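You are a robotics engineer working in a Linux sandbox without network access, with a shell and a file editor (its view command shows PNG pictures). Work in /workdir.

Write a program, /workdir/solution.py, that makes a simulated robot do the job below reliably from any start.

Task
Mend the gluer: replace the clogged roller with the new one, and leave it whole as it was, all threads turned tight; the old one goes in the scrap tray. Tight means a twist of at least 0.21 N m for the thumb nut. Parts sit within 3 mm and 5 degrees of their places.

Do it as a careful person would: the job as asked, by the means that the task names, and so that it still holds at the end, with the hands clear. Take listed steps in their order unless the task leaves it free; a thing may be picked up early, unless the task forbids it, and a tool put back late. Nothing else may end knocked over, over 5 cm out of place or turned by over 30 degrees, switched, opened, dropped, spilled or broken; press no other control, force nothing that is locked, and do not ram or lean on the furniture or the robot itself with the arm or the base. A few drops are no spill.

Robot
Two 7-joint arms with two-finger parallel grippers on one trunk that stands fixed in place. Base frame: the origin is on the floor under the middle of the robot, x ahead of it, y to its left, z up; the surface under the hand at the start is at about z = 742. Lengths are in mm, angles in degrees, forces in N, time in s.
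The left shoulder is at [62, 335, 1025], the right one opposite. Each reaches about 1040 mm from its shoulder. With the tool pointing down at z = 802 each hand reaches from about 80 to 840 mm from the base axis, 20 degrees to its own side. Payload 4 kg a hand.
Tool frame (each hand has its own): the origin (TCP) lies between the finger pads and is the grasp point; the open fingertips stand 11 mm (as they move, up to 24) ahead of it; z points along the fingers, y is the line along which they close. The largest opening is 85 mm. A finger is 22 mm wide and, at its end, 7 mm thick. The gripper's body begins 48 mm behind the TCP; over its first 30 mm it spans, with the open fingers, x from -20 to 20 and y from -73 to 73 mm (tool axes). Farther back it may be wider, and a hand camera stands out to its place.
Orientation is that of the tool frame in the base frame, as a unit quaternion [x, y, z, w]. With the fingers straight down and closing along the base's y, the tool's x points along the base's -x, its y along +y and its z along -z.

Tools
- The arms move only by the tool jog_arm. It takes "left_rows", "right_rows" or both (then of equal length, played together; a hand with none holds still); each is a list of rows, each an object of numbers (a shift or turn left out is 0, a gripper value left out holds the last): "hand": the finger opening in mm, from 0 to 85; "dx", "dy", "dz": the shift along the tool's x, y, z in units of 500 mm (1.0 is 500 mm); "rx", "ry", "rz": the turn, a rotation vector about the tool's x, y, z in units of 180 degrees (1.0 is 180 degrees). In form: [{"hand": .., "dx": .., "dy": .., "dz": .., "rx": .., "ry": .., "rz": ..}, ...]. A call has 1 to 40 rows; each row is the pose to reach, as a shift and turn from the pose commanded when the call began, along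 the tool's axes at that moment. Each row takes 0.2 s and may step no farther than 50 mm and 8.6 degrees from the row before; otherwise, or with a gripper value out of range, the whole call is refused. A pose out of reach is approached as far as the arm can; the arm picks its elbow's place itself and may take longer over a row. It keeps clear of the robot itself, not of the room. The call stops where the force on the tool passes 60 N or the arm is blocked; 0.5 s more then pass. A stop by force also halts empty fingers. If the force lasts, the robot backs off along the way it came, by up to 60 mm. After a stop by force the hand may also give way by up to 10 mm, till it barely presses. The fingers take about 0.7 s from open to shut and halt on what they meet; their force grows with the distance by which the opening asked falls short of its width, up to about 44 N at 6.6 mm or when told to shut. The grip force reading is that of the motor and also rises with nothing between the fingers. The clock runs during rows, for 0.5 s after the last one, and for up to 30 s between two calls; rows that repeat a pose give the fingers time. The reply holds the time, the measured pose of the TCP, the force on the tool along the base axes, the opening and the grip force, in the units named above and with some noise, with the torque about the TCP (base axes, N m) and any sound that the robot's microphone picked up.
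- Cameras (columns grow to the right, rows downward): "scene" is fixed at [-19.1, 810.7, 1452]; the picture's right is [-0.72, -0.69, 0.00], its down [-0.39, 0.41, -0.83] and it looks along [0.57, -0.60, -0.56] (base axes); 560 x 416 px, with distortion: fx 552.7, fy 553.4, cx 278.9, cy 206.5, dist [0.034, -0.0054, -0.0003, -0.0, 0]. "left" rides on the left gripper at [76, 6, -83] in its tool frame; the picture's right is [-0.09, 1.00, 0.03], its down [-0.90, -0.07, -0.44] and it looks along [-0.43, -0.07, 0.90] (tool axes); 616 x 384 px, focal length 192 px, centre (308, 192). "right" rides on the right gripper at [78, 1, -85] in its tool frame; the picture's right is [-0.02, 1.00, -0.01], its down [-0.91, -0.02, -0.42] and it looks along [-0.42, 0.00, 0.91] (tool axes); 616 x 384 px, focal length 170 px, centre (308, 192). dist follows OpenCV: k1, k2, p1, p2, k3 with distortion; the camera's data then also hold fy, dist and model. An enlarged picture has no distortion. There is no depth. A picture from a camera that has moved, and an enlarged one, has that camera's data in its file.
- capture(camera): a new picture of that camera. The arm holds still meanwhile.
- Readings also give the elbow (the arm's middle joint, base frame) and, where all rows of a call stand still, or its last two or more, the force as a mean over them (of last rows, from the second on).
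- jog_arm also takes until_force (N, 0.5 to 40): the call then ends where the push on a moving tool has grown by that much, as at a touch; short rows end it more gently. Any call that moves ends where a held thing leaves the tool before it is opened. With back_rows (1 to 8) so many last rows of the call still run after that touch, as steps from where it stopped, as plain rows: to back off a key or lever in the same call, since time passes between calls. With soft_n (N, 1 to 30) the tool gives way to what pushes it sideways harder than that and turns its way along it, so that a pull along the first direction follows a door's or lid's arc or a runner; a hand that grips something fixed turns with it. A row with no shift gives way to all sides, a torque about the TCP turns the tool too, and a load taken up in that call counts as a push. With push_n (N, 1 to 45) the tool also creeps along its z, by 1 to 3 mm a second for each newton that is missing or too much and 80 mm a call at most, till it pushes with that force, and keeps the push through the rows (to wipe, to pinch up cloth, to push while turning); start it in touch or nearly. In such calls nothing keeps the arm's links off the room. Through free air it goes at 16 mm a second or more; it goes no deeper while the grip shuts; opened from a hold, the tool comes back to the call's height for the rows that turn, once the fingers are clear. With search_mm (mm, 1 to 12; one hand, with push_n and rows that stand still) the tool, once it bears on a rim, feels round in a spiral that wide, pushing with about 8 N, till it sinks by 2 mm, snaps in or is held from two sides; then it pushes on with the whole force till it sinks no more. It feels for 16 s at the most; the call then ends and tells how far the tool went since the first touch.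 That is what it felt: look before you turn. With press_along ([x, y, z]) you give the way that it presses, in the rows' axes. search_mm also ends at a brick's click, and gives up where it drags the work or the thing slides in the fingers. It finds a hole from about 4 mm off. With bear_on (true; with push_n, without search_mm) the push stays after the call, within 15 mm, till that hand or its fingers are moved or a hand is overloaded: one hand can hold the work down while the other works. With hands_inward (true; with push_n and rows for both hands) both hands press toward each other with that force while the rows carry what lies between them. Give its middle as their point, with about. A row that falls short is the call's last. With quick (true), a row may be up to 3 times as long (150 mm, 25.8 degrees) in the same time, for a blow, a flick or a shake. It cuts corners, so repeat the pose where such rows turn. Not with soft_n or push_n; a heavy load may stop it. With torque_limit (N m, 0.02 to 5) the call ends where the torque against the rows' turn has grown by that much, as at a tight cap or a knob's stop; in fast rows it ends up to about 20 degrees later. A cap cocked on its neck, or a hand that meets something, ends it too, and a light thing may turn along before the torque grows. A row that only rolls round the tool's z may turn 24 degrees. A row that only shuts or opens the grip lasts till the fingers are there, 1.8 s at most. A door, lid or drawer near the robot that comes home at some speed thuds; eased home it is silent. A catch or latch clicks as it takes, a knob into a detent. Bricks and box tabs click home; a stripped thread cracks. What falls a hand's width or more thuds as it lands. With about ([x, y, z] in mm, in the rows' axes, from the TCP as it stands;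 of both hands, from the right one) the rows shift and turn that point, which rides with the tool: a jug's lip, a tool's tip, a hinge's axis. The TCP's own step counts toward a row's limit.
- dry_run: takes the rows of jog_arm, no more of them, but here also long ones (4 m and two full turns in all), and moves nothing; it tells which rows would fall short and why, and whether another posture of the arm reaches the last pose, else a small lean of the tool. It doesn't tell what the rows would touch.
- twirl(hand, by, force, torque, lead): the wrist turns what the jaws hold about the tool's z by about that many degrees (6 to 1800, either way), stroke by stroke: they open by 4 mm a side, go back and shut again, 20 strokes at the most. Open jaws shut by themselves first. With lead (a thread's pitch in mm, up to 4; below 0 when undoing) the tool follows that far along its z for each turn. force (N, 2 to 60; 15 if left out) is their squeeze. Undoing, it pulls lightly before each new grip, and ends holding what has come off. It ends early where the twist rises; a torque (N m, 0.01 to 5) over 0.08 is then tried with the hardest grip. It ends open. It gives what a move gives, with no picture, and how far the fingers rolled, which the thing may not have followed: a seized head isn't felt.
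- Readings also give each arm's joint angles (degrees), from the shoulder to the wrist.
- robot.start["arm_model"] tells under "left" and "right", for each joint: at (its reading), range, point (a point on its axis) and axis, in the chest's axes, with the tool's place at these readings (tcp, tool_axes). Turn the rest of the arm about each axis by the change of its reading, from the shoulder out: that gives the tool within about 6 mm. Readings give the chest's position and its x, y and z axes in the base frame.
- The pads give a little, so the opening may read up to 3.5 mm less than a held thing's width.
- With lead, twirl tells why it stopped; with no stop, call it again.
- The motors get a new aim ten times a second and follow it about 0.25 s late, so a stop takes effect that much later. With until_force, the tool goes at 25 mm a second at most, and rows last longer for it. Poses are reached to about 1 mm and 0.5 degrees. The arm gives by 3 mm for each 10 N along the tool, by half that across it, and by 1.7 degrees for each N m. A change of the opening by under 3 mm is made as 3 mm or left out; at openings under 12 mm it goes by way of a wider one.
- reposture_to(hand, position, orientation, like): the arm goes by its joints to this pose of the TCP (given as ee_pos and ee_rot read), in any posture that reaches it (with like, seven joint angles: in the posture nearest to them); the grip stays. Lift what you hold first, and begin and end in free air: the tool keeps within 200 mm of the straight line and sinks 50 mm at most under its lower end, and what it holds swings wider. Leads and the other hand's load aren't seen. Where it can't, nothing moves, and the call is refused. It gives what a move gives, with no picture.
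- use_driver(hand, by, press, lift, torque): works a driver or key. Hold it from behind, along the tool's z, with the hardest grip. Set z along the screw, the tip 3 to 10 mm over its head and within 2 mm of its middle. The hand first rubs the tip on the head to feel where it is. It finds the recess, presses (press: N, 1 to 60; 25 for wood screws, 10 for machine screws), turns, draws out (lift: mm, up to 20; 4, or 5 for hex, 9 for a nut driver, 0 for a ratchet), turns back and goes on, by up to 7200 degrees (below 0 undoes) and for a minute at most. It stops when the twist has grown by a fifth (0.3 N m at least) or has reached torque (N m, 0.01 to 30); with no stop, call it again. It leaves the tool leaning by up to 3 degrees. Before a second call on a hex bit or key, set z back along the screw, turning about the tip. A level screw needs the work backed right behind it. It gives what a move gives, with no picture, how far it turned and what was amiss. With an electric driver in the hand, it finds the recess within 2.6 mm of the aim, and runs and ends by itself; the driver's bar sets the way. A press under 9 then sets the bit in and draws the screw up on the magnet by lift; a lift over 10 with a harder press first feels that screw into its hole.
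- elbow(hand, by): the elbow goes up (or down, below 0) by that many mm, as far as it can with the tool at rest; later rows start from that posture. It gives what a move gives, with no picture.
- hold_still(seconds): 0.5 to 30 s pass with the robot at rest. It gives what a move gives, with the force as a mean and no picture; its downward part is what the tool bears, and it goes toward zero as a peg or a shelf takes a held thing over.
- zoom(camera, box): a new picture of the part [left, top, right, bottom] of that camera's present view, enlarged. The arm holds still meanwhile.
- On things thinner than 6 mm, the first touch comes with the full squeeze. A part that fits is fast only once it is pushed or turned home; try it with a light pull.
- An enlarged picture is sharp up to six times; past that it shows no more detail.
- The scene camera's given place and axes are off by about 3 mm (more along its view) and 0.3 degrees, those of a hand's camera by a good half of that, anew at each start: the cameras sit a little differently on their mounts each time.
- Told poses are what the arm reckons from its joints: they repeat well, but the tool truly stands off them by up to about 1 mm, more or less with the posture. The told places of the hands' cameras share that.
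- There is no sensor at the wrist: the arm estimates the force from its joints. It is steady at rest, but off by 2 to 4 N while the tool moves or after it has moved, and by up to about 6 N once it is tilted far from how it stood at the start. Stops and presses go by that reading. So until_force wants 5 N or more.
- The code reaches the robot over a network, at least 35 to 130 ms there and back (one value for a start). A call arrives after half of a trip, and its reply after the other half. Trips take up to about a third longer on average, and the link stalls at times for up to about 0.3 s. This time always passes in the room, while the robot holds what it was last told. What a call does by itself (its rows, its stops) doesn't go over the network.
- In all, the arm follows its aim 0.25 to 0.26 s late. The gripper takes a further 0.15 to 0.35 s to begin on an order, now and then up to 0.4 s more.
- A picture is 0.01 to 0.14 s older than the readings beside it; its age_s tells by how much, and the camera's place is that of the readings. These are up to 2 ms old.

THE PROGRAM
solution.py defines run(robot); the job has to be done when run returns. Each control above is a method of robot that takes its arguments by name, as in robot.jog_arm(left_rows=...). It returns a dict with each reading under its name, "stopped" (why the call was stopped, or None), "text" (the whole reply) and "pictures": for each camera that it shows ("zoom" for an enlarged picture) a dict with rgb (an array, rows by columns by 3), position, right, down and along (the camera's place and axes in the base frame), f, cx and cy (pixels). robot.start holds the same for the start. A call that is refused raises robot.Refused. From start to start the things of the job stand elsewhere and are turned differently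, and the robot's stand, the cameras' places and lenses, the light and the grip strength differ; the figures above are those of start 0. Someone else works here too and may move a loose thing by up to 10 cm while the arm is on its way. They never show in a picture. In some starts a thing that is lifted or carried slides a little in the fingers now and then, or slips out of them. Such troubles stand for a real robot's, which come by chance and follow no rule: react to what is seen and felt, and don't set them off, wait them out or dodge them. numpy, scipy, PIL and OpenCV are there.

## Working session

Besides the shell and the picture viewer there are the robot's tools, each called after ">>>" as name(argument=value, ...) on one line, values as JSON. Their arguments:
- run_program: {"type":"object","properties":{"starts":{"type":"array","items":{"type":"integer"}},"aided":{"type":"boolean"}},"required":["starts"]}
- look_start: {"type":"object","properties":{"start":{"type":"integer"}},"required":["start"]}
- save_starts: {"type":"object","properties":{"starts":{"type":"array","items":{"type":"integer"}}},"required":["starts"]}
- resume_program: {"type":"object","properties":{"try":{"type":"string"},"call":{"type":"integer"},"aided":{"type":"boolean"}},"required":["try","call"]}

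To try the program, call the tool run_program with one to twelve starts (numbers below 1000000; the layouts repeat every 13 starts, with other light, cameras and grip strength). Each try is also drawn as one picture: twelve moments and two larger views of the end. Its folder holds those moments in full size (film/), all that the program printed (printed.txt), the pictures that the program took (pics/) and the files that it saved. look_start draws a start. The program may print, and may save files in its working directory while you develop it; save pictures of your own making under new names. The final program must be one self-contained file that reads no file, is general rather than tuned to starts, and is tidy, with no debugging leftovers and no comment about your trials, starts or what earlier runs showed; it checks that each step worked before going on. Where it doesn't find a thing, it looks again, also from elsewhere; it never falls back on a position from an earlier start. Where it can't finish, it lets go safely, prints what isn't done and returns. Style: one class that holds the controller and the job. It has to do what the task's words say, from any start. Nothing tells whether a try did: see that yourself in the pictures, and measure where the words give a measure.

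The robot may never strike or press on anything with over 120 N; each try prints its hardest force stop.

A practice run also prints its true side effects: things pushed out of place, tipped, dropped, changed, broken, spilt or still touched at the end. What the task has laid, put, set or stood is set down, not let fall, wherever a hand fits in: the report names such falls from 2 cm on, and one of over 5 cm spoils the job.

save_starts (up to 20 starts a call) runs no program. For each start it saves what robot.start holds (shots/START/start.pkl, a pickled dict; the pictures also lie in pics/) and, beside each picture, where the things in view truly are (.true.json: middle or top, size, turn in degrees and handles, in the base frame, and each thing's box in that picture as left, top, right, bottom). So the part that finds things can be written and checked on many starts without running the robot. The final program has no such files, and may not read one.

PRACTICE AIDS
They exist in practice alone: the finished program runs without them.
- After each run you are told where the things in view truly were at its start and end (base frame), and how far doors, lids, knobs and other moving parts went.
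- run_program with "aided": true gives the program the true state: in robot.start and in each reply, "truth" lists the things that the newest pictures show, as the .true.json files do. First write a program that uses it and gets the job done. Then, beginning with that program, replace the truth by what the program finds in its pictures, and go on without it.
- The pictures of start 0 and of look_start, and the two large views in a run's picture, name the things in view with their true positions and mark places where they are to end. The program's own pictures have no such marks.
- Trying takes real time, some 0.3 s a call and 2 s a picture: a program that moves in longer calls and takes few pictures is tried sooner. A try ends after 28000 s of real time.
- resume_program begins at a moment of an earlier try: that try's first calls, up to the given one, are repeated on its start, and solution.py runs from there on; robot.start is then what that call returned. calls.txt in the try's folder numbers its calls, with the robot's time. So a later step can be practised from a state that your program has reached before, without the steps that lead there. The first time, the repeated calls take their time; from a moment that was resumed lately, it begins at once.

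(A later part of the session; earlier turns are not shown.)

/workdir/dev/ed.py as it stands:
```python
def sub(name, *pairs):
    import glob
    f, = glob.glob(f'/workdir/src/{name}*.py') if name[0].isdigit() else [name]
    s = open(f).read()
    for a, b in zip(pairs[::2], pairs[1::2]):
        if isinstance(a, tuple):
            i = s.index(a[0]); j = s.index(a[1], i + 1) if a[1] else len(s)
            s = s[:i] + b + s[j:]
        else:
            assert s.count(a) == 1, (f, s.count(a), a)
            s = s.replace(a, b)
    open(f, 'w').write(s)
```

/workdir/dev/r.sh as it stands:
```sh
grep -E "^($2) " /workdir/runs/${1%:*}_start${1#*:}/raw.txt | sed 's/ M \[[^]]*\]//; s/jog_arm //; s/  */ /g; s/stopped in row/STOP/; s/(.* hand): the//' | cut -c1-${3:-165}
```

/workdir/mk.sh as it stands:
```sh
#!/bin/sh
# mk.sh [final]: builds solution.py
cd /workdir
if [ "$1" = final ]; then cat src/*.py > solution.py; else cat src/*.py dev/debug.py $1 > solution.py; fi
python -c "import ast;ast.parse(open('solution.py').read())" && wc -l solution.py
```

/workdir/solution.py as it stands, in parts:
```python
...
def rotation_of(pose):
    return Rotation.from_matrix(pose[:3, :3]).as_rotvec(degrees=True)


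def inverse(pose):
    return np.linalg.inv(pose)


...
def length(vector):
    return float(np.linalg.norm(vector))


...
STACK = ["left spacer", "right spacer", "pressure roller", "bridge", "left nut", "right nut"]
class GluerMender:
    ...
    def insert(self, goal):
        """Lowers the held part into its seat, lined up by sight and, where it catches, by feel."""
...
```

```bash
cd /workdir && cat src/60_arm.py && sed -n 1,40p src/10_geometry.py
```

```text
# -------------------------------------------------------------------------------------------------------- the job

BENCH_LEVEL = 742.0
HOVER = 50.0
GENTLE, BRISK = 13.0, 45.0
SWEEP = 119.0
TIGHT = 0.21
TWIST_LIMIT = 1.5 * TIGHT
SEEN, SURE = 0.45, 0.52
MAP_PITCH, WORK_DEPTH = 5.0, 170.0
DETOUR = 300
STACK = ["left spacer", "right spacer", "pressure roller", "bridge", "left nut", "right nut"]


class GluerMender:
    """The controller and the job.

    One arm works at a time. A step that goes wrong raises RuntimeError, a search that finds nothing LookupError.
    """

    def __init__(self, robot):
        self.robot = robot
        self.state = dict(robot.start)
        self.arms = [self.describe_arm("left", 1), self.describe_arm("right", -1)]
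        self.held = None
        self.gluer = Record(shape=None, pose=shift(550, 0, BENCH_LEVEL), scale=1.05, lost=True)
        self.tray = Record(shape=tray_shape(), pose=None, lost=True)
        self.parts = {}
        self.overviews, self.map, self.surveyed = [], None, False
        self.retries, self.random = 0, np.random.default_rng(0)

    # ------------------------------------------------------------------------------------------------ the arms

    def describe_arm(self, side, sign):
        model, picture, tool = self.state["arm_model"][side], self.state["pictures"][side], self.told_pose(side)
        shoulder, elbow, wrist = np.array(model["point"], float)[[1, 3, 5]]
        return Record(side=side, sign=sign, tool=tool, camera=inverse(tool) @ camera_of(picture), mount=np.eye(4),
                      lens=moved(make_view(picture), inverse(tool)), calibrated=False, at_rest=False, steady=True,
                      shoulder=self.state["chest position"] + shoulder @ np.array(self.state["chest axes"]),
                      upper=length(elbow - shoulder), fore=length(wrist - elbow), hand=length(model["tcp"] - wrist))

    def call(self, control, **arguments):
        try:
            self.state.update(getattr(self.robot, control)(**arguments))
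        except self.robot.Refused as refusal:
            raise RuntimeError(f"{control} was refused: {refusal}") from refusal
        return self.state["stopped"]

    def reading(self, name):
        return np.array(self.state[f"{self.arm.side}_{name}"], float)

    def told_pose(self, side):
        rotation = Rotation.from_quat(self.state[f"{side}_ee_rot"])
        return shift(*self.state[f"{side}_ee_pos"]) @ turn(*rotation.as_rotvec(degrees=True))

    def tool(self):
        return self.arm.tool

    @staticmethod
    def span(arm, tool):
        """From the shoulder to the wrist."""
        return tool[:3, 3] - arm.hand * tool[:3, 2] - arm.shoulder

    def roll(self, arm, tool):
        return wrap(heading(tool[:3, 0]) - heading(self.span(arm, tool)))

    def strain(self, arm, tool):
        """How awkward a tool pose is for an arm; infinite where it is beyond the arm."""
        span, lean = self.span(arm, tool), arc(-tool[2, 2])
        reach = length(span)
        spare = arm.upper + arm.fore - reach
        if spare < 8 or reach < 290 or lean > 62:
            return np.inf
        dip = arc((arm.fore ** 2 + reach ** 2 - arm.upper ** 2) / (2 * arm.fore * reach))
        bend = arc(apply(turn(*dip * unit(np.cross(span, DOWN[:3, 2]))), span / reach) @ tool[:3, 2])
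        roll = abs(self.roll(arm, tool))
        if bend > 112 or roll + lean / 2 > 160:
            return np.inf
        return lean + 0.5 * max(0, 45 - spare) + 3 * max(0, 35 - bend) + 0.03 * roll + 0.4 * max(0, roll - 115)

    def within_reach(self, tool):
        """The pose, moved as far toward the shoulder as the arm needs, or away from it to keep the elbow forward."""
        arm, span = self.arm, self.span(self.arm, tool)
        near = 0.2 * arm.upper + np.sqrt(max(0, arm.fore ** 2 - (0.98 * arm.upper - span[2]) ** 2))
        far = np.sqrt((arm.upper + arm.fore - max(7, 0.15 * span[2] - 27)) ** 2 - span[2] ** 2)
        return shift(*unit(span[:2]) * np.clip(length(span[:2]), near, far) - span[:2]) @ tool

    def jog(self, steps, opening=None, **options):
        """Plays rows of shift and rotation vector in the tool's axes. Returns why it stopped, if it did."""
        rows = [dict(zip(("dx", "dy", "dz", "rx", "ry", "rz"), (step / np.repeat([500, 180], 3)).tolist()),
                     **({} if opening is None else {"hand": float(opening)})) for step in steps]
        stopped = self.call("jog_arm", **{f"{self.arm.side}_rows": rows}, **options)
        self.arm.tool, self.arm.at_rest, self.arm.steady = self.told_pose(self.arm.side), False, not np.any(steps)
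        if self.held:
            part = self.held
            part.pose = self.tool() @ part.in_hand
            if self.reading("grip_width") < 0.75 * part.thickness - 2:
                self.held, part.lost, part.seated = None, True, False
                raise RuntimeError(f"the {part.name} slipped out of the fingers")
        return stopped

    def follow(self, path, **options):
        """Moves the tool along poses, of which the first is the present one."""
        for first in range(0, len(path) - 1, 20):
            steps = [inverse(path[first]) @ pose for pose in path[first + 1:first + 21]]
            stopped = self.jog([np.r_[step[:3, 3], rotation_of(step)] for step in steps], **options)
            if stopped:
                return stopped
        return None

    def glide(self, goal, stride=GENTLE, **options):
        """Moves the tool in a straight line, by a stride a row, rolling it the way round that the wrist allows."""
        start, wrist = self.tool(), -self.arm.sign * self.reading("joint angles")[6]
        ends = []
        for pose, roll in ((start, wrist + wrap(self.roll(self.arm, start) - wrist)),
                           (goal, self.roll(self.arm, goal))):
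            lean, yaw = lean_and_yaw(pose)
            unwound = heading(self.span(self.arm, pose)) + roll
            ends.append(np.r_[pose[:3, 3], unwound + wrap(yaw - unwound), lean])
        way = ends[1] - ends[0]
        count = 1 + int(max(length(way[:3]) / stride, (abs(way[3]) + length(way[4:])) / 8.4))
        return self.follow([tool_pose(at[:3], at[3], at[4:]) for at in np.linspace(*ends, count + 1)], **options)

    def is_at(self, goal, within):
        miss = inverse(goal) @ self.tool()
        return max(length(miss[:3, 3]), length(rotation_of(miss))) < within

    def move(self, goal, **options):
        """Moves the tool through free air, to within a few mm. If it meets something it goes back."""
        start = self.tool()
        for _ in range(3):
            if self.is_at(goal, 4):
                return
            stopped = self.glide(goal, **options)
            if stopped:
                self.glide(start)
                raise RuntimeError(f"the {self.arm.side} arm was {stopped}")
        if not self.is_at(goal, 8):
            raise RuntimeError(f"the {self.arm.side} arm falls short")

    def settle(self, goal, within=0.35):
        """Brings the tool right onto a nearby pose. The arm passes over tiny steps, so each try takes a run-up."""
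        self.pause()
        for _ in range(3):
            if not self.is_at(goal, within):
                self.follow([self.tool(), raised(goal, 2.5) @ turn(z=1.5), *[goal] * 4])

    def pause(self):
        """Waits for the arm to stand quite still."""
        if not self.arm.steady:
            self.jog([np.zeros(6)])

    def set_opening(self, opening):
        self.jog([np.zeros(6)], opening)

    def unwind(self):
        """If a joint has bent over backward or wound up, takes the arm back to its plain posture, high in the air."""
        arm, joints = self.arm, self.reading("joint angles")
        if joints[[1, 5]].min() < -5 or np.abs(joints[[0, 2, 4]]).max() > 160:
            high = self.within_reach(raised(self.tool(), (self.gluer.pose - self.tool())[2, 3] + 370))
            self.glide(high)
            plain = [-arm.sign * heading(self.span(arm, high)), 30, 0, 70, 0, 80, -arm.sign * self.roll(arm, high)]
            with suppress(RuntimeError):
                self.call("reposture_to", hand=arm.side, position=high[:3, 3].tolist(), like=plain,
                          orientation=Rotation.from_matrix(high[:3, :3]).as_quat().tolist())
            self.jog([np.zeros(6)])

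    def lift_elbow(self, goal):
        """Raises the elbow if it would come down near the things on the bench as the tool sinks to a pose."""
        if self.reading("elbow")[2] - 0.6 * (self.tool() - goal)[2, 3] < self.gluer.pose[2, 3] + 360:
            with suppress(RuntimeError):
                self.call("elbow", hand=self.arm.side, by=200)
            self.jog([np.zeros(6)])

    def travel(self, goal, **options):
        """Goes up, across and down: just clear of what lies on the way, and high over the back of the bench."""
        self.unwind()
        start, level = self.tool(), self.gluer.pose[2, 3] + (160 if self.gluer.lost else 50)
        way, lean = np.linspace(start[:2, 3], goal[:2, 3], 20), arc(-max(start[2, 2], goal[2, 2]))
        for shape, pose in self.bodies(self.held):
            corners = apply(pose, shape.corners)
            near = np.linalg.norm(corners[:, None, :2] - way, axis=2).min(1) < 150 + 2 * lean
            level = corners[near, 2].max(initial=level)
        if self.surveyed and (self.at_back(start) or self.at_back(goal)):
            level = max(level, self.gluer.pose[2, 3] + 260)
        load = hand_points(0, tuple(self.arm.lens.eye))
        if self.held:
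            load = np.vstack([load, apply(self.held.in_hand, self.held.shape.corners)])
        level += 18 - min((load @ pose[2, :3]).min() for pose in (start, goal))
        for pose, stride in ((start, GENTLE), (goal, BRISK)):
            self.move(self.within_reach(raised(pose, max(0, level - pose[2, 3]))), stride=stride, **options)
        self.lift_elbow(goal)
        self.move(goal, **options, **({} if self.held and lean < 30 else {"until_force": 20}))

    def rest(self, arm):
        """Takes an arm out to its side, clear of the work and of the other arm."""
        if not arm.at_rest:
            self.arm = arm
            self.travel(tool_pose(arm.shoulder + (380, arm.sign * 290, 70), arm.sign * 60))
            arm.at_rest = True

    def use(self, arm):
        for other in self.arms:
            if other is not arm:
                self.rest(other)
        self.arm = arm
        if not (arm.calibrated or self.gluer.lost):
            self.calibrate_camera()

    def use_nearest(self, point):
        self.use(min(self.arms, key=lambda arm: length(point[:2] - arm.shoulder[:2])))

"""Mends the bench gluer: takes it apart, swaps the clogged roller for the new one and builds it up again.

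Things are found by fitting solid models to the edges and colours in the pictures. Lengths are in mm, angles in
degrees, and a pose is a 4 x 4 matrix in the base frame.
"""
from contextlib import suppress
from functools import lru_cache
from itertools import product
from types import SimpleNamespace as Record

import cv2
import numpy as np
from scipy import ndimage
from scipy.spatial import KDTree
from scipy.spatial.transform import Rotation


# ---------------------------------------------------------------------------------------------------------- poses

DOWN = np.diag([1.0, -1.0, -1.0, 1.0])


def shift(x=0.0, y=0.0, z=0.0):
    pose = np.eye(4)
    pose[:3, 3] = x, y, z
    return pose


def turn(x=0.0, y=0.0, z=0.0):
    """The pose that turns by this rotation vector."""
    pose = np.eye(4)
    pose[:3, :3] = cv2.Rodrigues(np.radians([x, y, z]))[0]
    return pose


def stretch(x, y, z):
    return np.diag([x, y, z, 1.0])


def turn_about(point, vector):
```

```bash
cd /workdir && cat > /tmp/e1.py <<'EOF'
import sys; sys.path.insert(0,'/workdir/dev')
from ed import sub
sub('70', '''                    part.pose, part.flat, part.lost = close[0].pose, close[0].flat, False
''', '''                    part.pose = min((close[0].pose @ twin for twin in part.twins),
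                                    key=lambda pose: length(rotation_of(inverse(part.pose) @ pose)))
                    part.flat, part.lost = close[0].flat, False
''')
sub('80', '''        """The poses that are as good as the goal; turning a part end for end has a small price."""
        return [] if goal is None else [(goal @ twin, 5 * (twin[0, 0] < 0)) for twin in part.twins]
''', '''        """The poses that are as good as the goal, each with a price: what came out goes back the same way round."""
        price = 100 if part.large and part.name in STACK else 5
        return [] if goal is None else [(goal @ twin, price * (twin[0, 0] < 0)) for twin in part.twins]
''')
EOF
python /tmp/e1.py && ./mk.sh final && awk 'length>120' solution.py | wc -l && grep -n "^def fit" -A32 src/40_vision.py && grep -n "def level_frame" -A8 src/*.py; sh dev/r.sh 029:64 "469|470|471"
```

```text
1706 solution.py
0
137:def fit(shape, pose, views, spread, reach, others=(), frame=None):
138-    """Refines a pose that is good to about reach. Returns it with the share of the outline that lies on edges.
139-
140-    spread tells how far the shape may shift along and turn about the axes of the frame.
141-    """
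142-    frame = level_frame(pose) if frame is None else frame
143-    drift, support = np.zeros(6), 0.0
144-    for span in narrowing(reach):
145-        evidence = [part for part in (edge_evidence(shape, pose, view, others, span) for view in views) if part]
146-        if not evidence:
147-            return pose, 0.0
148-        jacobian = np.vstack([leverage(part, frame)[:, :6] for part in evidence])
149-        step, support = robust_step(evidence, jacobian, drift, spread, span)
150-        pose = frame @ motion_of(step) @ inverse(frame) @ pose
151-        frame, drift = frame @ motion_of(step), drift + step
152-    return pose, support
153-
154-
155-def best_supported(fits):
156-    return max(fits, key=lambda result: result[-1])
157-
158-
159-def calibrate(shape, others, pose, scale, views, reach, mount=None, known=False):
160-    """Finds an upright shape's pose and scale from views all round it; others are the bodies that sit on it.
161-
162-    If the views are a hand's and its camera's mount is given, that is refined too; if the pose and scale are known
163-    already, it is nearly all that changes. Returns all three and the support.
164-    """
165-    spread = np.r_[[1, 1, 0, 0, 0, 0.2, 0] if known else [20, 20, 20, 0, 0, 10, 0.1],
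166-                   np.repeat([2.0, 0.25], 3) * (mount is not None), [2.0 if mount is None else 0.25] * 3 * len(views)]
167-    drift, support = np.zeros(len(spread)), 0.0
168-    for span in [reach, *narrowing(reach)]:
169-        sized = pose @ stretch(scale, scale, scale)
src/10_geometry.py:81:def level_frame(pose):
src/10_geometry.py-82-    """The upright frame with a pose's origin and heading."""
src/10_geometry.py-83-    return shift(*pose[:3, 3]) @ turn(z=heading(pose[:3, 0]))
src/10_geometry.py-84-
src/10_geometry.py-85-
src/10_geometry.py-86-def raised(pose, height):
src/10_geometry.py-87-    return shift(z=height) @ pose
src/10_geometry.py-88-
src/10_geometry.py-89-
469 796.0 l settle<take<bring 5 [479. 246.5 818.9][ 3.4 -0.2 0.2] F [-2.5 -1. 1.4] w 40.1 0.1 j [ 43 41 49 110 -41 48 24] 
470 798.5 l glide<move<take 9 [479.8 247.8 787.2][ 3.6 -0.2 -0.6] F [-1.2 1.5 3.4] w 40.1 0.2 j [ 40 44 45 111 -46 44 28] STOP 9  force on the tool changed by as muc
471 799.7 l glide<move<take 3 [478.5 245.2 818.4][ 3.6 -0.1 0.5] F [-1.1 -0.3 -0.3] w 40.1 0.0 j [ 44 41 49 110 -41 48 23] 
```

>>> run_program(starts=[75,77,78,79,80,81,82,83,84,85,86,87])

```text
start 75: the program ran to its end; ended at 1073 s after 581 calls; force stops 0; side effects: none; picture: runs/030_start75/film.png
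truly, at the start (base frame, mm): new roller middle [479.0, 192.0, 759.0], turned 179.0 degrees; pressure roller middle [491.0, 38.0, 828.0], turned -92.0 degrees; spacer block middle [487.0, -48.0, 807.0], turned -92.0 degrees; spacer block middle [495.0, 124.0, 807.0], turned 87.0 degrees; bridge bar middle [492.0, 38.0, 854.0], turned -92.0 degrees; thumb nut middle [533.0, -40.0, 857.0], turned 169.0 degrees; thumb nut middle [450.0, 115.0, 856.0], turned -9.0 degrees; clogged roller middle [491.0, 38.0, 786.0], turned -92.0 degrees; scrap tray top [566.0, -232.0, 742.0], turned -84.0 degrees; roller cradle middle [552.0, 333.0, 744.0], turned -79.0 degrees; scrap tray middle [566.0, -232.0, 757.0], turned -84.0 degrees
truly, at the end (base frame, mm): new roller middle [491.0, 37.0, 786.0], turned -92.0 degrees; pressure roller middle [491.0, 38.0, 828.0], turned -92.0 degrees; spacer block middle [488.0, -49.0, 807.0], turned -92.0 degrees; spacer block middle [495.0, 124.0, 807.0], turned 88.0 degrees; bridge bar middle [492.0, 38.0, 853.0], turned -92.0 degrees; thumb nut middle [533.0, -40.0, 855.0], turned -78.0 degrees; thumb nut middle [450.0, 115.0, 855.0], turned -71.0 degrees; clogged roller middle [567.0, -232.0, 763.0], turned -84.0 degrees; scrap tray top [566.0, -232.0, 742.0], turned -84.0 degrees; right pegged last middle [502.0, -824.0, 778.0], turned 1.0 degrees; right punched insole middle [310.0, -856.0, 754.0], turned -90.0 degrees; insole rest middle [315.0, -856.0, 745.0], turned -2.0 degrees
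The gluer is mended.

start 77: the program ran to its end; ended at 1171 s after 649 calls; force stops 0; side effects: none; picture: runs/030_start77/film.png
truly, at the start (base frame, mm): new roller middle [607.0, 370.0, 776.0], turned 84.0 degrees; pressure roller middle [490.0, 87.0, 838.0], turned -86.0 degrees; spacer block middle [495.0, 2.0, 817.0], turned -86.0 degrees; spacer block middle [484.0, 173.0, 817.0], turned 94.0 degrees; bridge bar middle [490.0, 87.0, 863.0], turned -86.0 degrees; thumb nut middle [539.0, 15.0, 866.0], turned -34.0 degrees; thumb nut middle [441.0, 160.0, 866.0], turned 79.0 degrees; clogged roller middle [490.0, 87.0, 796.0], turned -86.0 degrees; scrap tray top [594.0, -195.0, 753.0], turned -100.0 degrees; roller cradle middle [563.0, 342.0, 755.0], turned -100.0 degrees; scrap tray middle [594.0, -195.0, 768.0], turned -100.0 degrees
truly, at the end (base frame, mm): new roller middle [490.0, 87.0, 796.0], turned 94.0 degrees; pressure roller middle [490.0, 87.0, 838.0], turned -86.0 degrees; spacer block middle [496.0, 2.0, 817.0], turned -86.0 degrees; spacer block middle [485.0, 172.0, 817.0], turned 93.0 degrees; bridge bar middle [491.0, 87.0, 863.0], turned -86.0 degrees; thumb nut middle [539.0, 15.0, 865.0], turned 37.0 degrees; thumb nut middle [441.0, 160.0, 865.0], turned 50.0 degrees; clogged roller middle [596.0, -194.0, 774.0], turned 80.0 degrees; scrap tray top [594.0, -195.0, 753.0], turned -100.0 degrees; right pegged last middle [591.0, -768.0, 788.0], turned 7.0 degrees; right punched insole middle [403.0, -820.0, 764.0], turned -84.0 degrees; insole rest middle [409.0, -819.0, 755.0], turned 4.0 degrees
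Once more: the left arm was stopped in row 9 (left hand): the force on the tool changed by as much as was asked; the commanded pose now lies on the row's line, as far along as the tool got.
The gluer is mended.

start 78: the program ran to its end; ended at 1052 s after 589 calls; force stops 0; side effects: none; picture: runs/030_start78/film.png
truly, at the start (base frame, mm): new roller middle [411.0, 304.0, 763.0], turned -180.0 degrees; pressure roller middle [450.0, 155.0, 833.0], turned -90.0 degrees; spacer block middle [451.0, 68.0, 811.0], turned -90.0 degrees; spacer block middle [450.0, 242.0, 811.0], turned 90.0 degrees; bridge bar middle [451.0, 155.0, 858.0], turned -90.0 degrees; thumb nut middle [496.0, 78.0, 860.0], turned -90.0 degrees; thumb nut middle [405.0, 231.0, 861.0], turned -1.0 degrees; clogged roller middle [451.0, 155.0, 789.0], turned -90.0 degrees; scrap tray top [522.0, -133.0, 746.0], turned -101.0 degrees; scrap tray middle [522.0, -133.0, 761.0], turned -101.0 degrees; roller cradle middle [498.0, 482.0, 748.0], turned -101.0 degrees; leaflet middle [739.0, 380.0, 866.0], turned -91.0 degrees
truly, at the end (base frame, mm): new roller middle [450.0, 156.0, 789.0], turned 90.0 degrees; pressure roller middle [451.0, 155.0, 833.0], turned -90.0 degrees; spacer block middle [451.0, 67.0, 811.0], turned -90.0 degrees; spacer block middle [451.0, 243.0, 811.0], turned 90.0 degrees; bridge bar middle [451.0, 155.0, 858.0], turned -90.0 degrees; thumb nut middle [496.0, 78.0, 860.0], turned -82.0 degrees; thumb nut middle [405.0, 231.0, 860.0], turned -91.0 degrees; clogged roller middle [522.0, -131.0, 767.0], turned 78.0 degrees; right pegged last middle [501.0, -705.0, 782.0], turned 3.0 degrees; left pegged last middle [502.0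, -800.0, 782.0], turned -3.0 degrees; roller cradle middle [498.0, 482.0, 748.0], turned -101.0 degrees; right punched insole middle [311.0, -746.0, 758.0], turned -88.0 degrees; insole rest middle [316.0, -746.0, 749.0], turned 0.0 degrees
The gluer is mended.

start 79: the program ran to its end; ended at 1191 s after 653 calls; force stops 0; side effects: none; picture: runs/030_start79/film.png
truly, at the start (base frame, mm): new roller middle [427.0, 155.0, 767.0], turned -86.0 degrees; pressure roller middle [601.0, 96.0, 837.0], turned -89.0 degrees; spacer block middle [603.0, 9.0, 816.0], turned -89.0 degrees; spacer block middle [600.0, 184.0, 816.0], turned 91.0 degrees; bridge bar middle [602.0, 96.0, 863.0], turned -89.0 degrees; thumb nut middle [649.0, 20.0, 865.0], turned -89.0 degrees; thumb nut middle [555.0, 173.0, 866.0], turned -146.0 degrees; clogged roller middle [602.0, 96.0, 794.0], turned -89.0 degrees; scrap tray top [717.0, -172.0, 750.0], turned -99.0 degrees; scrap tray middle [717.0, -172.0, 764.0], turned -99.0 degrees
truly, at the end (base frame, mm): new roller middle [602.0, 97.0, 794.0], turned -89.0 degrees; pressure roller middle [602.0, 96.0, 837.0], turned -89.0 degrees; spacer block middle [603.0, 8.0, 816.0], turned -89.0 degrees; spacer block middle [601.0, 185.0, 816.0], turned 91.0 degrees; bridge bar middle [602.0, 96.0, 863.0], turned -89.0 degrees; thumb nut middle [649.0, 20.0, 865.0], turned 130.0 degrees; thumb nut middle [555.0, 173.0, 865.0], turned -158.0 degrees; clogged roller middle [716.0, -171.0, 771.0], turned 81.0 degrees; scrap tray top [717.0, -172.0, 750.0], turned -99.0 degrees; right punched insole middle [477.0, -806.0, 761.0], turned -87.0 degrees; insole rest middle [482.0, -806.0, 752.0], turned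 1.0 degrees; right pegged last middle [666.0, -763.0, 781.0], turned 4.0 degrees; roller cradle middle [598.0, 421.0, 752.0], turned -63.0 degrees
The gluer is mended.

start 80: the program ran to its end; ended at 1142 s after 611 calls; force stops 0; side effects: none; picture: runs/030_start80/film.png
truly, at the start (base frame, mm): new roller middle [572.0, 193.0, 760.0], turned 68.0 degrees; pressure roller middle [527.0, -100.0, 827.0], turned -91.0 degrees; spacer block middle [525.0, -191.0, 804.0], turned -91.0 degrees; spacer block middle [528.0, -8.0, 804.0], turned 89.0 degrees; bridge bar middle [527.0, -100.0, 854.0], turned -91.0 degrees; thumb nut middle [574.0, -181.0, 856.0], turned 33.0 degrees; thumb nut middle [481.0, -18.0, 856.0], turned 98.0 degrees; clogged roller middle [527.0, -100.0, 782.0], turned -91.0 degrees; scrap tray top [633.0, -402.0, 736.0], turned -72.0 degrees; scrap tray middle [633.0, -402.0, 751.0], turned -72.0 degrees; roller cradle middle [572.0, 193.0, 738.0], turned -112.0 degrees
truly, at the end (base frame, mm): new roller middle [527.0, -99.0, 782.0], turned -91.0 degrees; pressure roller middle [527.0, -99.0, 827.0], turned -91.0 degrees; spacer block middle [525.0, -192.0, 804.0], turned -91.0 degrees; spacer block middle [528.0, -7.0, 804.0], turned 89.0 degrees; bridge bar middle [527.0, -99.0, 854.0], turned -91.0 degrees; thumb nut middle [574.0, -181.0, 856.0], turned -134.0 degrees; thumb nut middle [481.0, -18.0, 856.0], turned 8.0 degrees; clogged roller middle [633.0, -401.0, 758.0], turned -72.0 degrees; scrap tray top [633.0, -402.0, 736.0], turned -72.0 degrees
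The gluer is mended.

start 81: the program ran to its end; ended at 1107 s after 600 calls; force stops 0; side effects: none; picture: runs/030_start81/film.png
truly, at the start (base frame, mm): new roller middle [389.0, 318.0, 763.0], turned -98.0 degrees; pressure roller middle [502.0, 114.0, 832.0], turned -96.0 degrees; spacer block middle [494.0, 28.0, 810.0], turned -96.0 degrees; spacer block middle [511.0, 200.0, 810.0], turned 84.0 degrees; bridge bar middle [503.0, 114.0, 857.0], turned -96.0 degrees; thumb nut middle [540.0, 34.0, 859.0], turned 33.0 degrees; thumb nut middle [465.0, 194.0, 859.0], turned -96.0 degrees; clogged roller middle [502.0, 114.0, 789.0], turned -96.0 degrees; scrap tray top [543.0, -184.0, 745.0], turned -111.0 degrees; scrap tray middle [543.0, -184.0, 759.0], turned -111.0 degrees; roller cradle middle [562.0, 424.0, 748.0], turned 42.0 degrees
truly, at the end (base frame, mm): new roller middle [503.0, 113.0, 789.0], turned 84.0 degrees; pressure roller middle [502.0, 113.0, 832.0], turned -96.0 degrees; spacer block middle [494.0, 27.0, 810.0], turned -96.0 degrees; spacer block middle [511.0, 200.0, 810.0], turned 84.0 degrees; bridge bar middle [503.0, 113.0, 857.0], turned -96.0 degrees; thumb nut middle [540.0, 34.0, 859.0], turned -140.0 degrees; thumb nut middle [465.0, 194.0, 859.0], turned 94.0 degrees; clogged roller middle [544.0, -185.0, 766.0], turned 69.0 degrees; scrap tray top [543.0, -184.0, 745.0], turned -111.0 degrees; right pegged last middle [464.0, -747.0, 780.0], turned -3.0 degrees; left pegged last middle [455.0, -841.0, 780.0], turned -9.0 degrees; right punched insole middle [271.0, -768.0, 757.0], turned -94.0 degrees; insole rest middle [276.0, -768.0, 748.0], turned -6.0 degrees; roller cradle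 middle [562.0, 424.0, 748.0], turned 42.0 degrees
The gluer is mended.

start 82: the program ran to its end; ended at 1265 s after 645 calls; force stops 0; side effects: none; picture: runs/030_start82/film.png
truly, at the start (base frame, mm): new roller middle [520.0, 293.0, 758.0], turned 47.0 degrees; pressure roller middle [599.0, 36.0, 823.0], turned -88.0 degrees; spacer block middle [602.0, -52.0, 801.0], turned -88.0 degrees; spacer block middle [596.0, 125.0, 801.0], turned 92.0 degrees; bridge bar middle [599.0, 36.0, 848.0], turned -88.0 degrees; thumb nut middle [648.0, -40.0, 850.0], turned -88.0 degrees; thumb nut middle [550.0, 112.0, 850.0], turned -88.0 degrees; clogged roller middle [599.0, 36.0, 779.0], turned -88.0 degrees; scrap tray top [694.0, -273.0, 735.0], turned -92.0 degrees; roller cradle middle [520.0, 293.0, 736.0], turned -133.0 degrees
truly, at the end (base frame, mm): new roller middle [600.0, 36.0, 779.0], turned -88.0 degrees; pressure roller middle [599.0, 36.0, 823.0], turned -88.0 degrees; spacer block middle [603.0, -53.0, 801.0], turned -88.0 degrees; spacer block middle [596.0, 125.0, 801.0], turned 92.0 degrees; bridge bar middle [600.0, 37.0, 848.0], turned -88.0 degrees; thumb nut middle [648.0, -40.0, 850.0], turned -131.0 degrees; thumb nut middle [550.0, 112.0, 850.0], turned -126.0 degrees; clogged roller middle [694.0, -274.0, 756.0], turned 88.0 degrees; scrap tray top [694.0, -273.0, 735.0], turned -92.0 degrees; right punched insole middle [492.0, -869.0, 745.0], turned -86.0 degrees; insole rest middle [497.0, -868.0, 737.0], turned 2.0 degrees
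Once more: the clogged roller slipped out of the fingers.
The gluer is mended.

start 83: the program ran to its end; ended at 1019 s after 561 calls; force stops 0; side effects: none; picture: runs/030_start83/film.png
truly, at the start (base frame, mm): new roller middle [522.0, 582.0, 773.0], turned -117.0 degrees; pressure roller middle [501.0, 214.0, 847.0], turned -89.0 degrees; spacer block middle [503.0, 118.0, 823.0], turned -89.0 degrees; spacer block middle [499.0, 310.0, 823.0], turned 91.0 degrees; bridge bar middle [502.0, 214.0, 875.0], turned -89.0 degrees; thumb nut middle [554.0, 131.0, 878.0], turned -29.0 degrees; thumb nut middle [450.0, 298.0, 877.0], turned -89.0 degrees; clogged roller middle [501.0, 214.0, 799.0], turned -89.0 degrees; scrap tray top [616.0, -89.0, 750.0], turned -80.0 degrees; roller cradle middle [490.0, 460.0, 753.0], turned -126.0 degrees; scrap tray middle [616.0, -89.0, 763.0], turned -80.0 degrees; leaflet middle [793.0, 470.0, 884.0], turned -74.0 degrees
truly, at the end (base frame, mm): new roller middle [502.0, 214.0, 799.0], turned 91.0 degrees; pressure roller middle [502.0, 214.0, 847.0], turned -89.0 degrees; spacer block middle [504.0, 117.0, 823.0], turned -89.0 degrees; spacer block middle [499.0, 311.0, 823.0], turned 91.0 degrees; bridge bar middle [503.0, 215.0, 875.0], turned -89.0 degrees; thumb nut middle [554.0, 131.0, 877.0], turned -67.0 degrees; thumb nut middle [450.0, 298.0, 877.0], turned 31.0 degrees; clogged roller middle [617.0, -88.0, 773.0], turned -80.0 degrees; scrap tray top [616.0, -89.0, 750.0], turned -80.0 degrees; right pegged last middle [572.0, -644.0, 784.0], turned 4.0 degrees; right punched insole middle [383.0, -689.0, 761.0], turned -87.0 degrees; left pegged last middle [574.0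, -739.0, 784.0], turned -2.0 degrees; insole rest middle [388.0, -688.0, 753.0], turned 1.0 degrees; roller cradle middle [490.0, 460.0, 753.0], turned -126.0 degrees; left punched insole middle [393.0, -899.0, 761.0], turned -91.0 degrees; insole rest middle [388.0, -899.0, 753.0], turned 1.0 degrees
The gluer is mended.

start 84: the program ran to its end; ended at 1164 s after 622 calls; force stops 0; side effects: none; picture: runs/030_start84/film.png
truly, at the start (base frame, mm): new roller middle [749.0, 264.0, 777.0], turned -119.0 degrees; pressure roller middle [651.0, -22.0, 843.0], turned -86.0 degrees; spacer block middle [657.0, -112.0, 821.0], turned -86.0 degrees; spacer block middle [645.0, 68.0, 821.0], turned 94.0 degrees; bridge bar middle [651.0, -22.0, 870.0], turned -86.0 degrees; thumb nut middle [704.0, -98.0, 872.0], turned -86.0 degrees; thumb nut middle [599.0, 54.0, 872.0], turned 143.0 degrees; clogged roller middle [651.0, -22.0, 798.0], turned -86.0 degrees; scrap tray top [763.0, -290.0, 753.0], turned -84.0 degrees; roller cradle middle [687.0, 235.0, 755.0], turned -117.0 degrees; scrap tray middle [763.0, -290.0, 766.0], turned -84.0 degrees
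truly, at the end (base frame, mm): new roller middle [651.0, -22.0, 798.0], turned 94.0 degrees; pressure roller middle [651.0, -21.0, 843.0], turned -86.0 degrees; spacer block middle [658.0, -113.0, 821.0], turned -86.0 degrees; spacer block middle [645.0, 69.0, 821.0], turned 94.0 degrees; bridge bar middle [650.0, -21.0, 870.0], turned -86.0 degrees; thumb nut middle [704.0, -98.0, 872.0], turned 139.0 degrees; thumb nut middle [599.0, 54.0, 872.0], turned -112.0 degrees; clogged roller middle [762.0, -290.0, 775.0], turned -84.0 degrees; scrap tray top [763.0, -290.0, 753.0], turned -84.0 degrees
The gluer is mended.

start 85: the program ran to its end; ended at 1204 s after 662 calls; force stops 0; side effects: none; picture: runs/030_start85/film.png
truly, at the start (base frame, mm): new roller middle [558.0, 711.0, 771.0], turned -131.0 degrees; pressure roller middle [509.0, 411.0, 844.0], turned -97.0 degrees; spacer block middle [497.0, 312.0, 820.0], turned -97.0 degrees; spacer block middle [521.0, 510.0, 820.0], turned 83.0 degrees; bridge bar middle [510.0, 411.0, 873.0], turned -97.0 degrees; thumb nut middle [551.0, 317.0, 877.0], turned -159.0 degrees; thumb nut middle [469.0, 504.0, 876.0], turned -97.0 degrees; clogged roller middle [509.0, 411.0, 795.0], turned -97.0 degrees; scrap tray top [583.0, 90.0, 745.0], turned -113.0 degrees; scrap tray middle [583.0, 90.0, 759.0], turned -113.0 degrees
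truly, at the end (base frame, mm): new roller middle [510.0, 411.0, 795.0], turned 83.0 degrees; pressure roller middle [509.0, 411.0, 844.0], turned -97.0 degrees; spacer block middle [497.0, 311.0, 820.0], turned -97.0 degrees; spacer block middle [522.0, 510.0, 820.0], turned 83.0 degrees; bridge bar middle [510.0, 410.0, 873.0], turned -97.0 degrees; thumb nut middle [551.0, 317.0, 876.0], turned -180.0 degrees; thumb nut middle [469.0, 504.0, 876.0], turned -165.0 degrees; clogged roller middle [584.0, 90.0, 769.0], turned 67.0 degrees; scrap tray top [583.0, 90.0, 745.0], turned -113.0 degrees; left pegged last middle [447.0, -544.0, 781.0], turned -10.0 degrees; right pegged last middle [459.0, -450.0, 781.0], turned -4.0 degrees; leaflet middle [716.0, -602.0, 878.0], turned -97.0 degrees; roller cradle middle [583.0, 738.0, 747.0], turned -131.0 degrees; left punched insole middle [245.0, -676.0, 756.0], turned -99.0 degrees; insole rest middle [240.0, -675.0, 747.0], turned -7.0 degrees; right punched insole middle [265.0, -467.0, 756.0], turned -95.0 degrees
The gluer is mended.

start 86: the program ran to its end; ended at 1125 s after 599 calls; force stops 0; side effects: none; picture: runs/030_start86/film.png
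truly, at the start (base frame, mm): new roller middle [599.0, 399.0, 766.0], turned 170.0 degrees; pressure roller middle [655.0, 231.0, 837.0], turned -91.0 degrees; spacer block middle [653.0, 143.0, 815.0], turned -91.0 degrees; spacer block middle [657.0, 320.0, 815.0], turned 89.0 degrees; bridge bar middle [655.0, 231.0, 863.0], turned -91.0 degrees; thumb nut middle [700.0, 152.0, 866.0], turned -105.0 degrees; thumb nut middle [611.0, 310.0, 866.0], turned 79.0 degrees; clogged roller middle [655.0, 231.0, 793.0], turned -91.0 degrees; scrap tray top [730.0, -64.0, 748.0], turned -111.0 degrees; roller cradle middle [643.0, 547.0, 751.0], turned 79.0 degrees
truly, at the end (base frame, mm): new roller middle [655.0, 232.0, 793.0], turned 89.0 degrees; pressure roller middle [655.0, 231.0, 837.0], turned -91.0 degrees; spacer block middle [653.0, 142.0, 815.0], turned -91.0 degrees; spacer block middle [657.0, 321.0, 815.0], turned 89.0 degrees; bridge bar middle [656.0, 231.0, 863.0], turned -91.0 degrees; thumb nut middle [700.0, 152.0, 865.0], turned -129.0 degrees; thumb nut middle [611.0, 310.0, 865.0], turned -53.0 degrees; clogged roller middle [729.0, -62.0, 770.0], turned 69.0 degrees; scrap tray top [730.0, -64.0, 748.0], turned -111.0 degrees; right punched insole middle [493.0, -665.0, 759.0], turned -89.0 degrees; insole rest middle [498.0, -665.0, 751.0], turned -1.0 degrees; right pegged last middle [684.0, -630.0, 783.0], turned 2.0 degrees; left pegged last middle [682.0, -725.0, 783.0], turned -4.0 degrees; roller cradle middle [643.0, 547.0, 751.0], turned 79.0 degrees; left punched insole middle [493.0, -875.0, 759.0], turned -93.0 degrees; insole rest middle [488.0, -875.0, 751.0], turned -1.0 degrees
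The gluer is mended.

start 87: the program ran to its end; ended at 1158 s after 632 calls; force stops 0; side effects: none; picture: runs/030_start87/film.png
truly, at the start (base frame, mm): new roller middle [675.0, 596.0, 755.0], turned 24.0 degrees; pressure roller middle [596.0, 359.0, 834.0], turned -84.0 degrees; spacer block middle [606.0, 261.0, 809.0], turned -84.0 degrees; spacer block middle [585.0, 456.0, 809.0], turned 96.0 degrees; bridge bar middle [596.0, 359.0, 862.0], turned -84.0 degrees; thumb nut middle [656.0, 278.0, 865.0], turned 119.0 degrees; thumb nut middle [536.0, 439.0, 866.0], turned 0.0 degrees; clogged roller middle [596.0, 359.0, 785.0], turned -84.0 degrees; scrap tray top [725.0, 98.0, 735.0], turned -74.0 degrees; roller cradle middle [558.0, 627.0, 738.0], turned -56.0 degrees
truly, at the end (base frame, mm): new roller middle [596.0, 358.0, 785.0], turned -84.0 degrees; pressure roller middle [597.0, 358.0, 834.0], turned -84.0 degrees; spacer block middle [607.0, 260.0, 810.0], turned -84.0 degrees; spacer block middle [586.0, 457.0, 810.0], turned 96.0 degrees; bridge bar middle [597.0, 358.0, 862.0], turned -84.0 degrees; thumb nut middle [656.0, 278.0, 865.0], turned -137.0 degrees; thumb nut middle [536.0, 439.0, 865.0], turned -118.0 degrees; clogged roller middle [726.0, 98.0, 759.0], turned -74.0 degrees; scrap tray top [725.0, 98.0, 735.0], turned -74.0 degrees; right punched insole middle [554.0, -551.0, 747.0], turned -82.0 degrees; roller cradle middle [558.0, 627.0, 738.0], turned -56.0 degrees; insole rest middle [560.0, -550.0, 738.0], turned 6.0 degrees; left punched insole middle [582.0, -759.0, 747.0], turned -86.0 degrees; insole rest middle [577.0, -760.0, 738.0], turned 6.0 degrees; left pegged last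 middle [750.0, -585.0, 771.0], turned 3.0 degrees
The gluer is mended.
```

```bash
cd /workdir && cp solution.py good_030.py && ls runs/030_start77 runs/029_start64 && head -5 runs/030_start77/calls.txt && grep -n -i "stop" runs/030_start77/calls.txt | head -5; cat dev/l.sh dev/r.sh; sed -n 1,40p dev/at.py; sh dev/r.sh 029:64 "46[0-9]|47[0-9]|48[0-5]"
```

```text
runs/029_start64:
bare.png
cal_left.jpg
cal_left.pkl
cal_right.jpg
cal_right.pkl
calls.txt
f003.jpg
f003.pkl
f004.jpg
f004.pkl
f005.jpg
f005.pkl
f006.jpg
f006.pkl
f007.jpg
f007.pkl
f008.jpg
f008.pkl
f009.jpg
f009.pkl
f010.jpg
f010.pkl
f011.jpg
f011.pkl
f012.jpg
f012.pkl
f013.jpg
f013.pkl
f014.jpg
f014.pkl
f015.jpg
f015.pkl
f016.jpg
f016.pkl
f017.jpg
f017.pkl
f018.jpg
f018.pkl
f019.jpg
f019.pkl
f020.jpg
f020.pkl
f021.jpg
f021.pkl
f022.jpg
f022.pkl
f023.jpg
f023.pkl
f024.jpg
f024.pkl
f025.jpg
f025.pkl
f026.jpg
f026.pkl
f027.jpg
f027.pkl
f028.jpg
f028.pkl
f029.jpg
f029.pkl
f030.jpg
f030.pkl
f031.jpg
f031.pkl
f032.jpg
f032.pkl
f033.jpg
f033.pkl
f034.jpg
f034.pkl
f035.jpg
f035.pkl
f036.jpg
f036.pkl
f037.jpg
f037.pkl
f038.jpg
f038.pkl
f039.jpg
f039.pkl
f040.jpg
f040.pkl
f041.jpg
f041.pkl
f042.jpg
f042.pkl
f043.jpg
f043.pkl
f044.jpg
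f044.pkl
f045.jpg
f045.pkl
f046.jpg
f046.pkl
film
film.png
log.txt
pics
printed.txt
raw.txt
s001.jpg
s001.pkl
s002.jpg
s002.pkl
solution.py
survey.pkl

runs/030_start77:
calls.txt
film
film.png
pics
printed.txt
solution.py
1 8.2 s jog_arm
2 10.6 s jog_arm
3 15.2 s jog_arm
4 19.8 s jog_arm
5 21.5 s jog_arm
awk -v a=$2 -v b=$3 '{n=substr($1,2)+0} n>=a && n<=b' /workdir/runs/${1%:*}_start${1#*:}/log.txt | grep -v "${4:-sightings}" | sed 's/  */ /g; s/array//g' | cut -c1-150
grep -E "^($2) " /workdir/runs/${1%:*}_start${1#*:}/raw.txt | sed 's/ M \[[^]]*\]//; s/jog_arm //; s/  */ /g; s/stopped in row/STOP/; s/(.* hand): the//' | cut -c1-${3:-165}
import sys,re,cv2,numpy as np
# at.py run start:call ... : the last close sighting before the call, and the first sight after it
ims=[]
for a in sys.argv[2:]:
    s,c=a.split(':'); r=f'/workdir/runs/{sys.argv[1]}_start{s}'; c=int(c); L=open(r+'/log.txt').read().split('\n')
    n=lambda l:int(l[1:].split()[0]) if l.startswith('[') else -1
    S=[l for l in L if ' sightings ' in l and n(l)<=c][-1]; F=[l for l in L if ' sight ' in l and n(l)>c][:1]
    G=[l for l in L if 'choose_grip ->' in l and n(l)>=c][:1]
    T=[l for l in L if 'true' in l and n(l)==c][:1]
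    print(a,re.sub(' +',' ',S.split('s [',1)[-1])[:50],*[re.sub(r' +|array',' ',x.split('->')[1]) for x in T+G],*[re.sub(' +',' ',x.split('sight')[1]) for x in F])
    im=cv2.imread(f"{r}/s{int(re.search(r' s(\d+) ',S).group(1)):03d}.jpg")[:,116:500]
    f=cv2.imread(f"{r}/f{int(re.search(r' f(\d+) ',F[0]).group(1)):03d}.jpg")[:,116:500] if F else im*0
    im=cv2.resize(np.hstack([im,f]),None,fx=0.6,fy=0.6,interpolation=cv2.INTER_AREA); cv2.putText(im,a,(4,14),0,0.5,(0,255,255)); ims.append(im)
while len(ims)%3: ims.append(ims[0]*0)
cv2.imwrite('/workdir/v/a.png',np.vstack([np.hstack(ims[i:i+3]) for i in range(0,len(ims),3)]))
460 782.2 l glide<move<release 4 [491.2 87.5 934.9][-86.5 0.1 -0.2] F [-0.7 0. 1.5] w 29.2 0.1 j [ 49 33 32 87 -18 66 73] 
461 782.9 l pause<look<sight 1 [491.1 87.5 934.9][-86.5 0.1 -0.2] F [-0.8 0. 1.5] w 29.2 0.0 j [ 49 33 32 87 -18 66 73] 
462 782.9 l zoom look<sight<_s [491.1 87.5 934.9][-86.5 0.1 -0.2] F [-0.8 0. 1.5] w 29.2 0.0 j [ 49 33 32 87 -18 66 73] 
463 786.4 l glide<move<travel 11 [478.7 247.5 922.4][ 3.3 0.2 -0.1] F [-1.1 1. 1.3] w 56.1 0.1 j [ 49 32 57 102 -30 63 16] 
464 790.7 l glide<move<travel 8 [478.7 247.4 827.6][ 3.4 0.3 -0.1] F [-1.6 0.2 2.1] w 56.1 0.0 j [ 43 40 49 109 -40 50 23] 
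465 791.5 l pause<look<sight 1 [478.8 247.2 828.1][ 3.4 0.2 -0.1] F [-1.6 0.3 2.1] w 56.1 0.1 j [ 44 40 50 109 -40 50 23] 
466 791.5 l zoom look<sight<_s [478.8 247.2 828.1][ 3.4 0.2 -0.1] F [-1.6 0.3 2.1] w 56.1 0.1 j [ 44 40 50 109 -40 50 23] 
467 792.9 l set_opening<take<bring 1 [478.6 246.9 828.3][ 3.4 -0.2 0.1] F [-2.1 0.2 2. ] w 40.1 0.1 j [ 44 40 50 109 -40 50 23] 
468 794.5 l settle<take<bring 5 [479.3 247. 818.9][ 3. -0.1 -0.5] F [-2.3 -0.3 2. ] w 40.1 0.0 j [ 42 41 48 110 -41 48 25] 
469 796.0 l settle<take<bring 5 [479. 246.5 818.9][ 3.4 -0.2 0.2] F [-2.5 -1. 1.4] w 40.1 0.1 j [ 43 41 49 110 -41 48 24] 
470 798.5 l glide<move<take 9 [479.8 247.8 787.2][ 3.6 -0.2 -0.6] F [-1.2 1.5 3.4] w 40.1 0.2 j [ 40 44 45 111 -46 44 28] STOP 9  force on the tool changed by as muc
471 799.7 l glide<move<take 3 [478.5 245.2 818.4][ 3.6 -0.1 0.5] F [-1.1 -0.3 -0.3] w 40.1 0.0 j [ 44 41 49 110 -41 48 23] 
472 802.4 l glide<move<travel 8 [478.4 245.5 920.6][ 3.6 -0.1 0.5] F [-1.4 0.3 0.2] w 56.1 0.0 j [ 50 32 57 103 -30 62 14] 
473 804.3 l glide<move<travel 6 [479.2 246.2 920.3][48.4 -0.2 -0.1] F [-2. -0.1 0.3] w 56.1 0.1 j [ 55 38 69 103 -38 67 -22] 
474 808.6 l glide<move<travel 8 [478.5 247.6 828.9][48.3 -0.2 -0.1] F [-1.9 0. 0.8] w 56.1 0.1 j [ 50 45 61 110 -48 56 -14] 
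475 809.4 l pause<look<sight 1 [478.6 247.4 829.4][48.3 -0.2 -0.1] F [-1.9 0. 0.8] w 56.1 0.1 j [ 50 45 61 110 -48 56 -14] 
476 809.4 l zoom look<sight<_s [478.6 247.4 829.4][48.3 -0.2 -0.1] F [-1.9 0. 0.8] w 56.1 0.1 j [ 50 45 61 110 -48 56 -14] 
477 810.7 l set_opening<take<bring 1 [478.6 247.4 829.4][48.3 -0.2 -0.1] F [-1.9 0. 0.7] w 40.1 0.0 j [ 50 45 61 110 -48 56 -14] 
478 812.3 l settle<take<bring 5 [479. 247.4 818.8][48.2 -0.1 -0.2] F [-0.6 -0.6 0.6] w 40.1 0.1 j [ 49 46 60 110 -49 55 -13] 
479 813.9 l settle<take<bring 5 [479.5 247. 819.7][48.2 -0.6 -0.1] F [-0.6 -1.7 0.6] w 40.1 0.1 j [ 49 46 60 110 -49 54 -13] 
480 815.4 l settle<take<bring 5 [479.2 247.1 818.9][48.3 -0.1 -0. ] F [ 0.1 -0.9 1.7] w 40.1 0.1 j [ 49 46 60 110 -49 54 -13] 
481 817.6 l glide<move<take 8 [479.4 247.7 779.1][48.3 -0.2 -0.1] F [ 0. -1.2 0.4] w 40.1 0.0 j [ 47 50 56 111 -55 51 -9] 
482 818.8 l set_opening<clamp<take 1 [479.3 247.6 779.3][48.8 -0.2 -0.1] F [-0.8 -0.9 0.8] w 25.8 39.7 j [ 47 50 56 111 -55 51 -9] 
483 821.1 l glide<take<bring 5 [478.7 248.2 798.6][48.8 -0.2 -0.1] F [ 0.3 0.8 -0.6] w 25.8 39.3 j [ 48 48 58 111 -52 53 -11] 
484 823.8 l glide<move<travel 10 [478.6 247.2 925.1][48.4 -0.4 0.3] F [-2.2 0.6 0.2] w 25.8 39.7 j [ 55 37 69 102 -37 68 -23] 
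485 826.1 l glide<move<travel 9 [441.6 159.6 924.8][-26.3 -0.2 -0.1] F [-1.6 0.3 -0.4] w 25.8 40.1 j [ 59 28 51 104 -25 60 28] 
```

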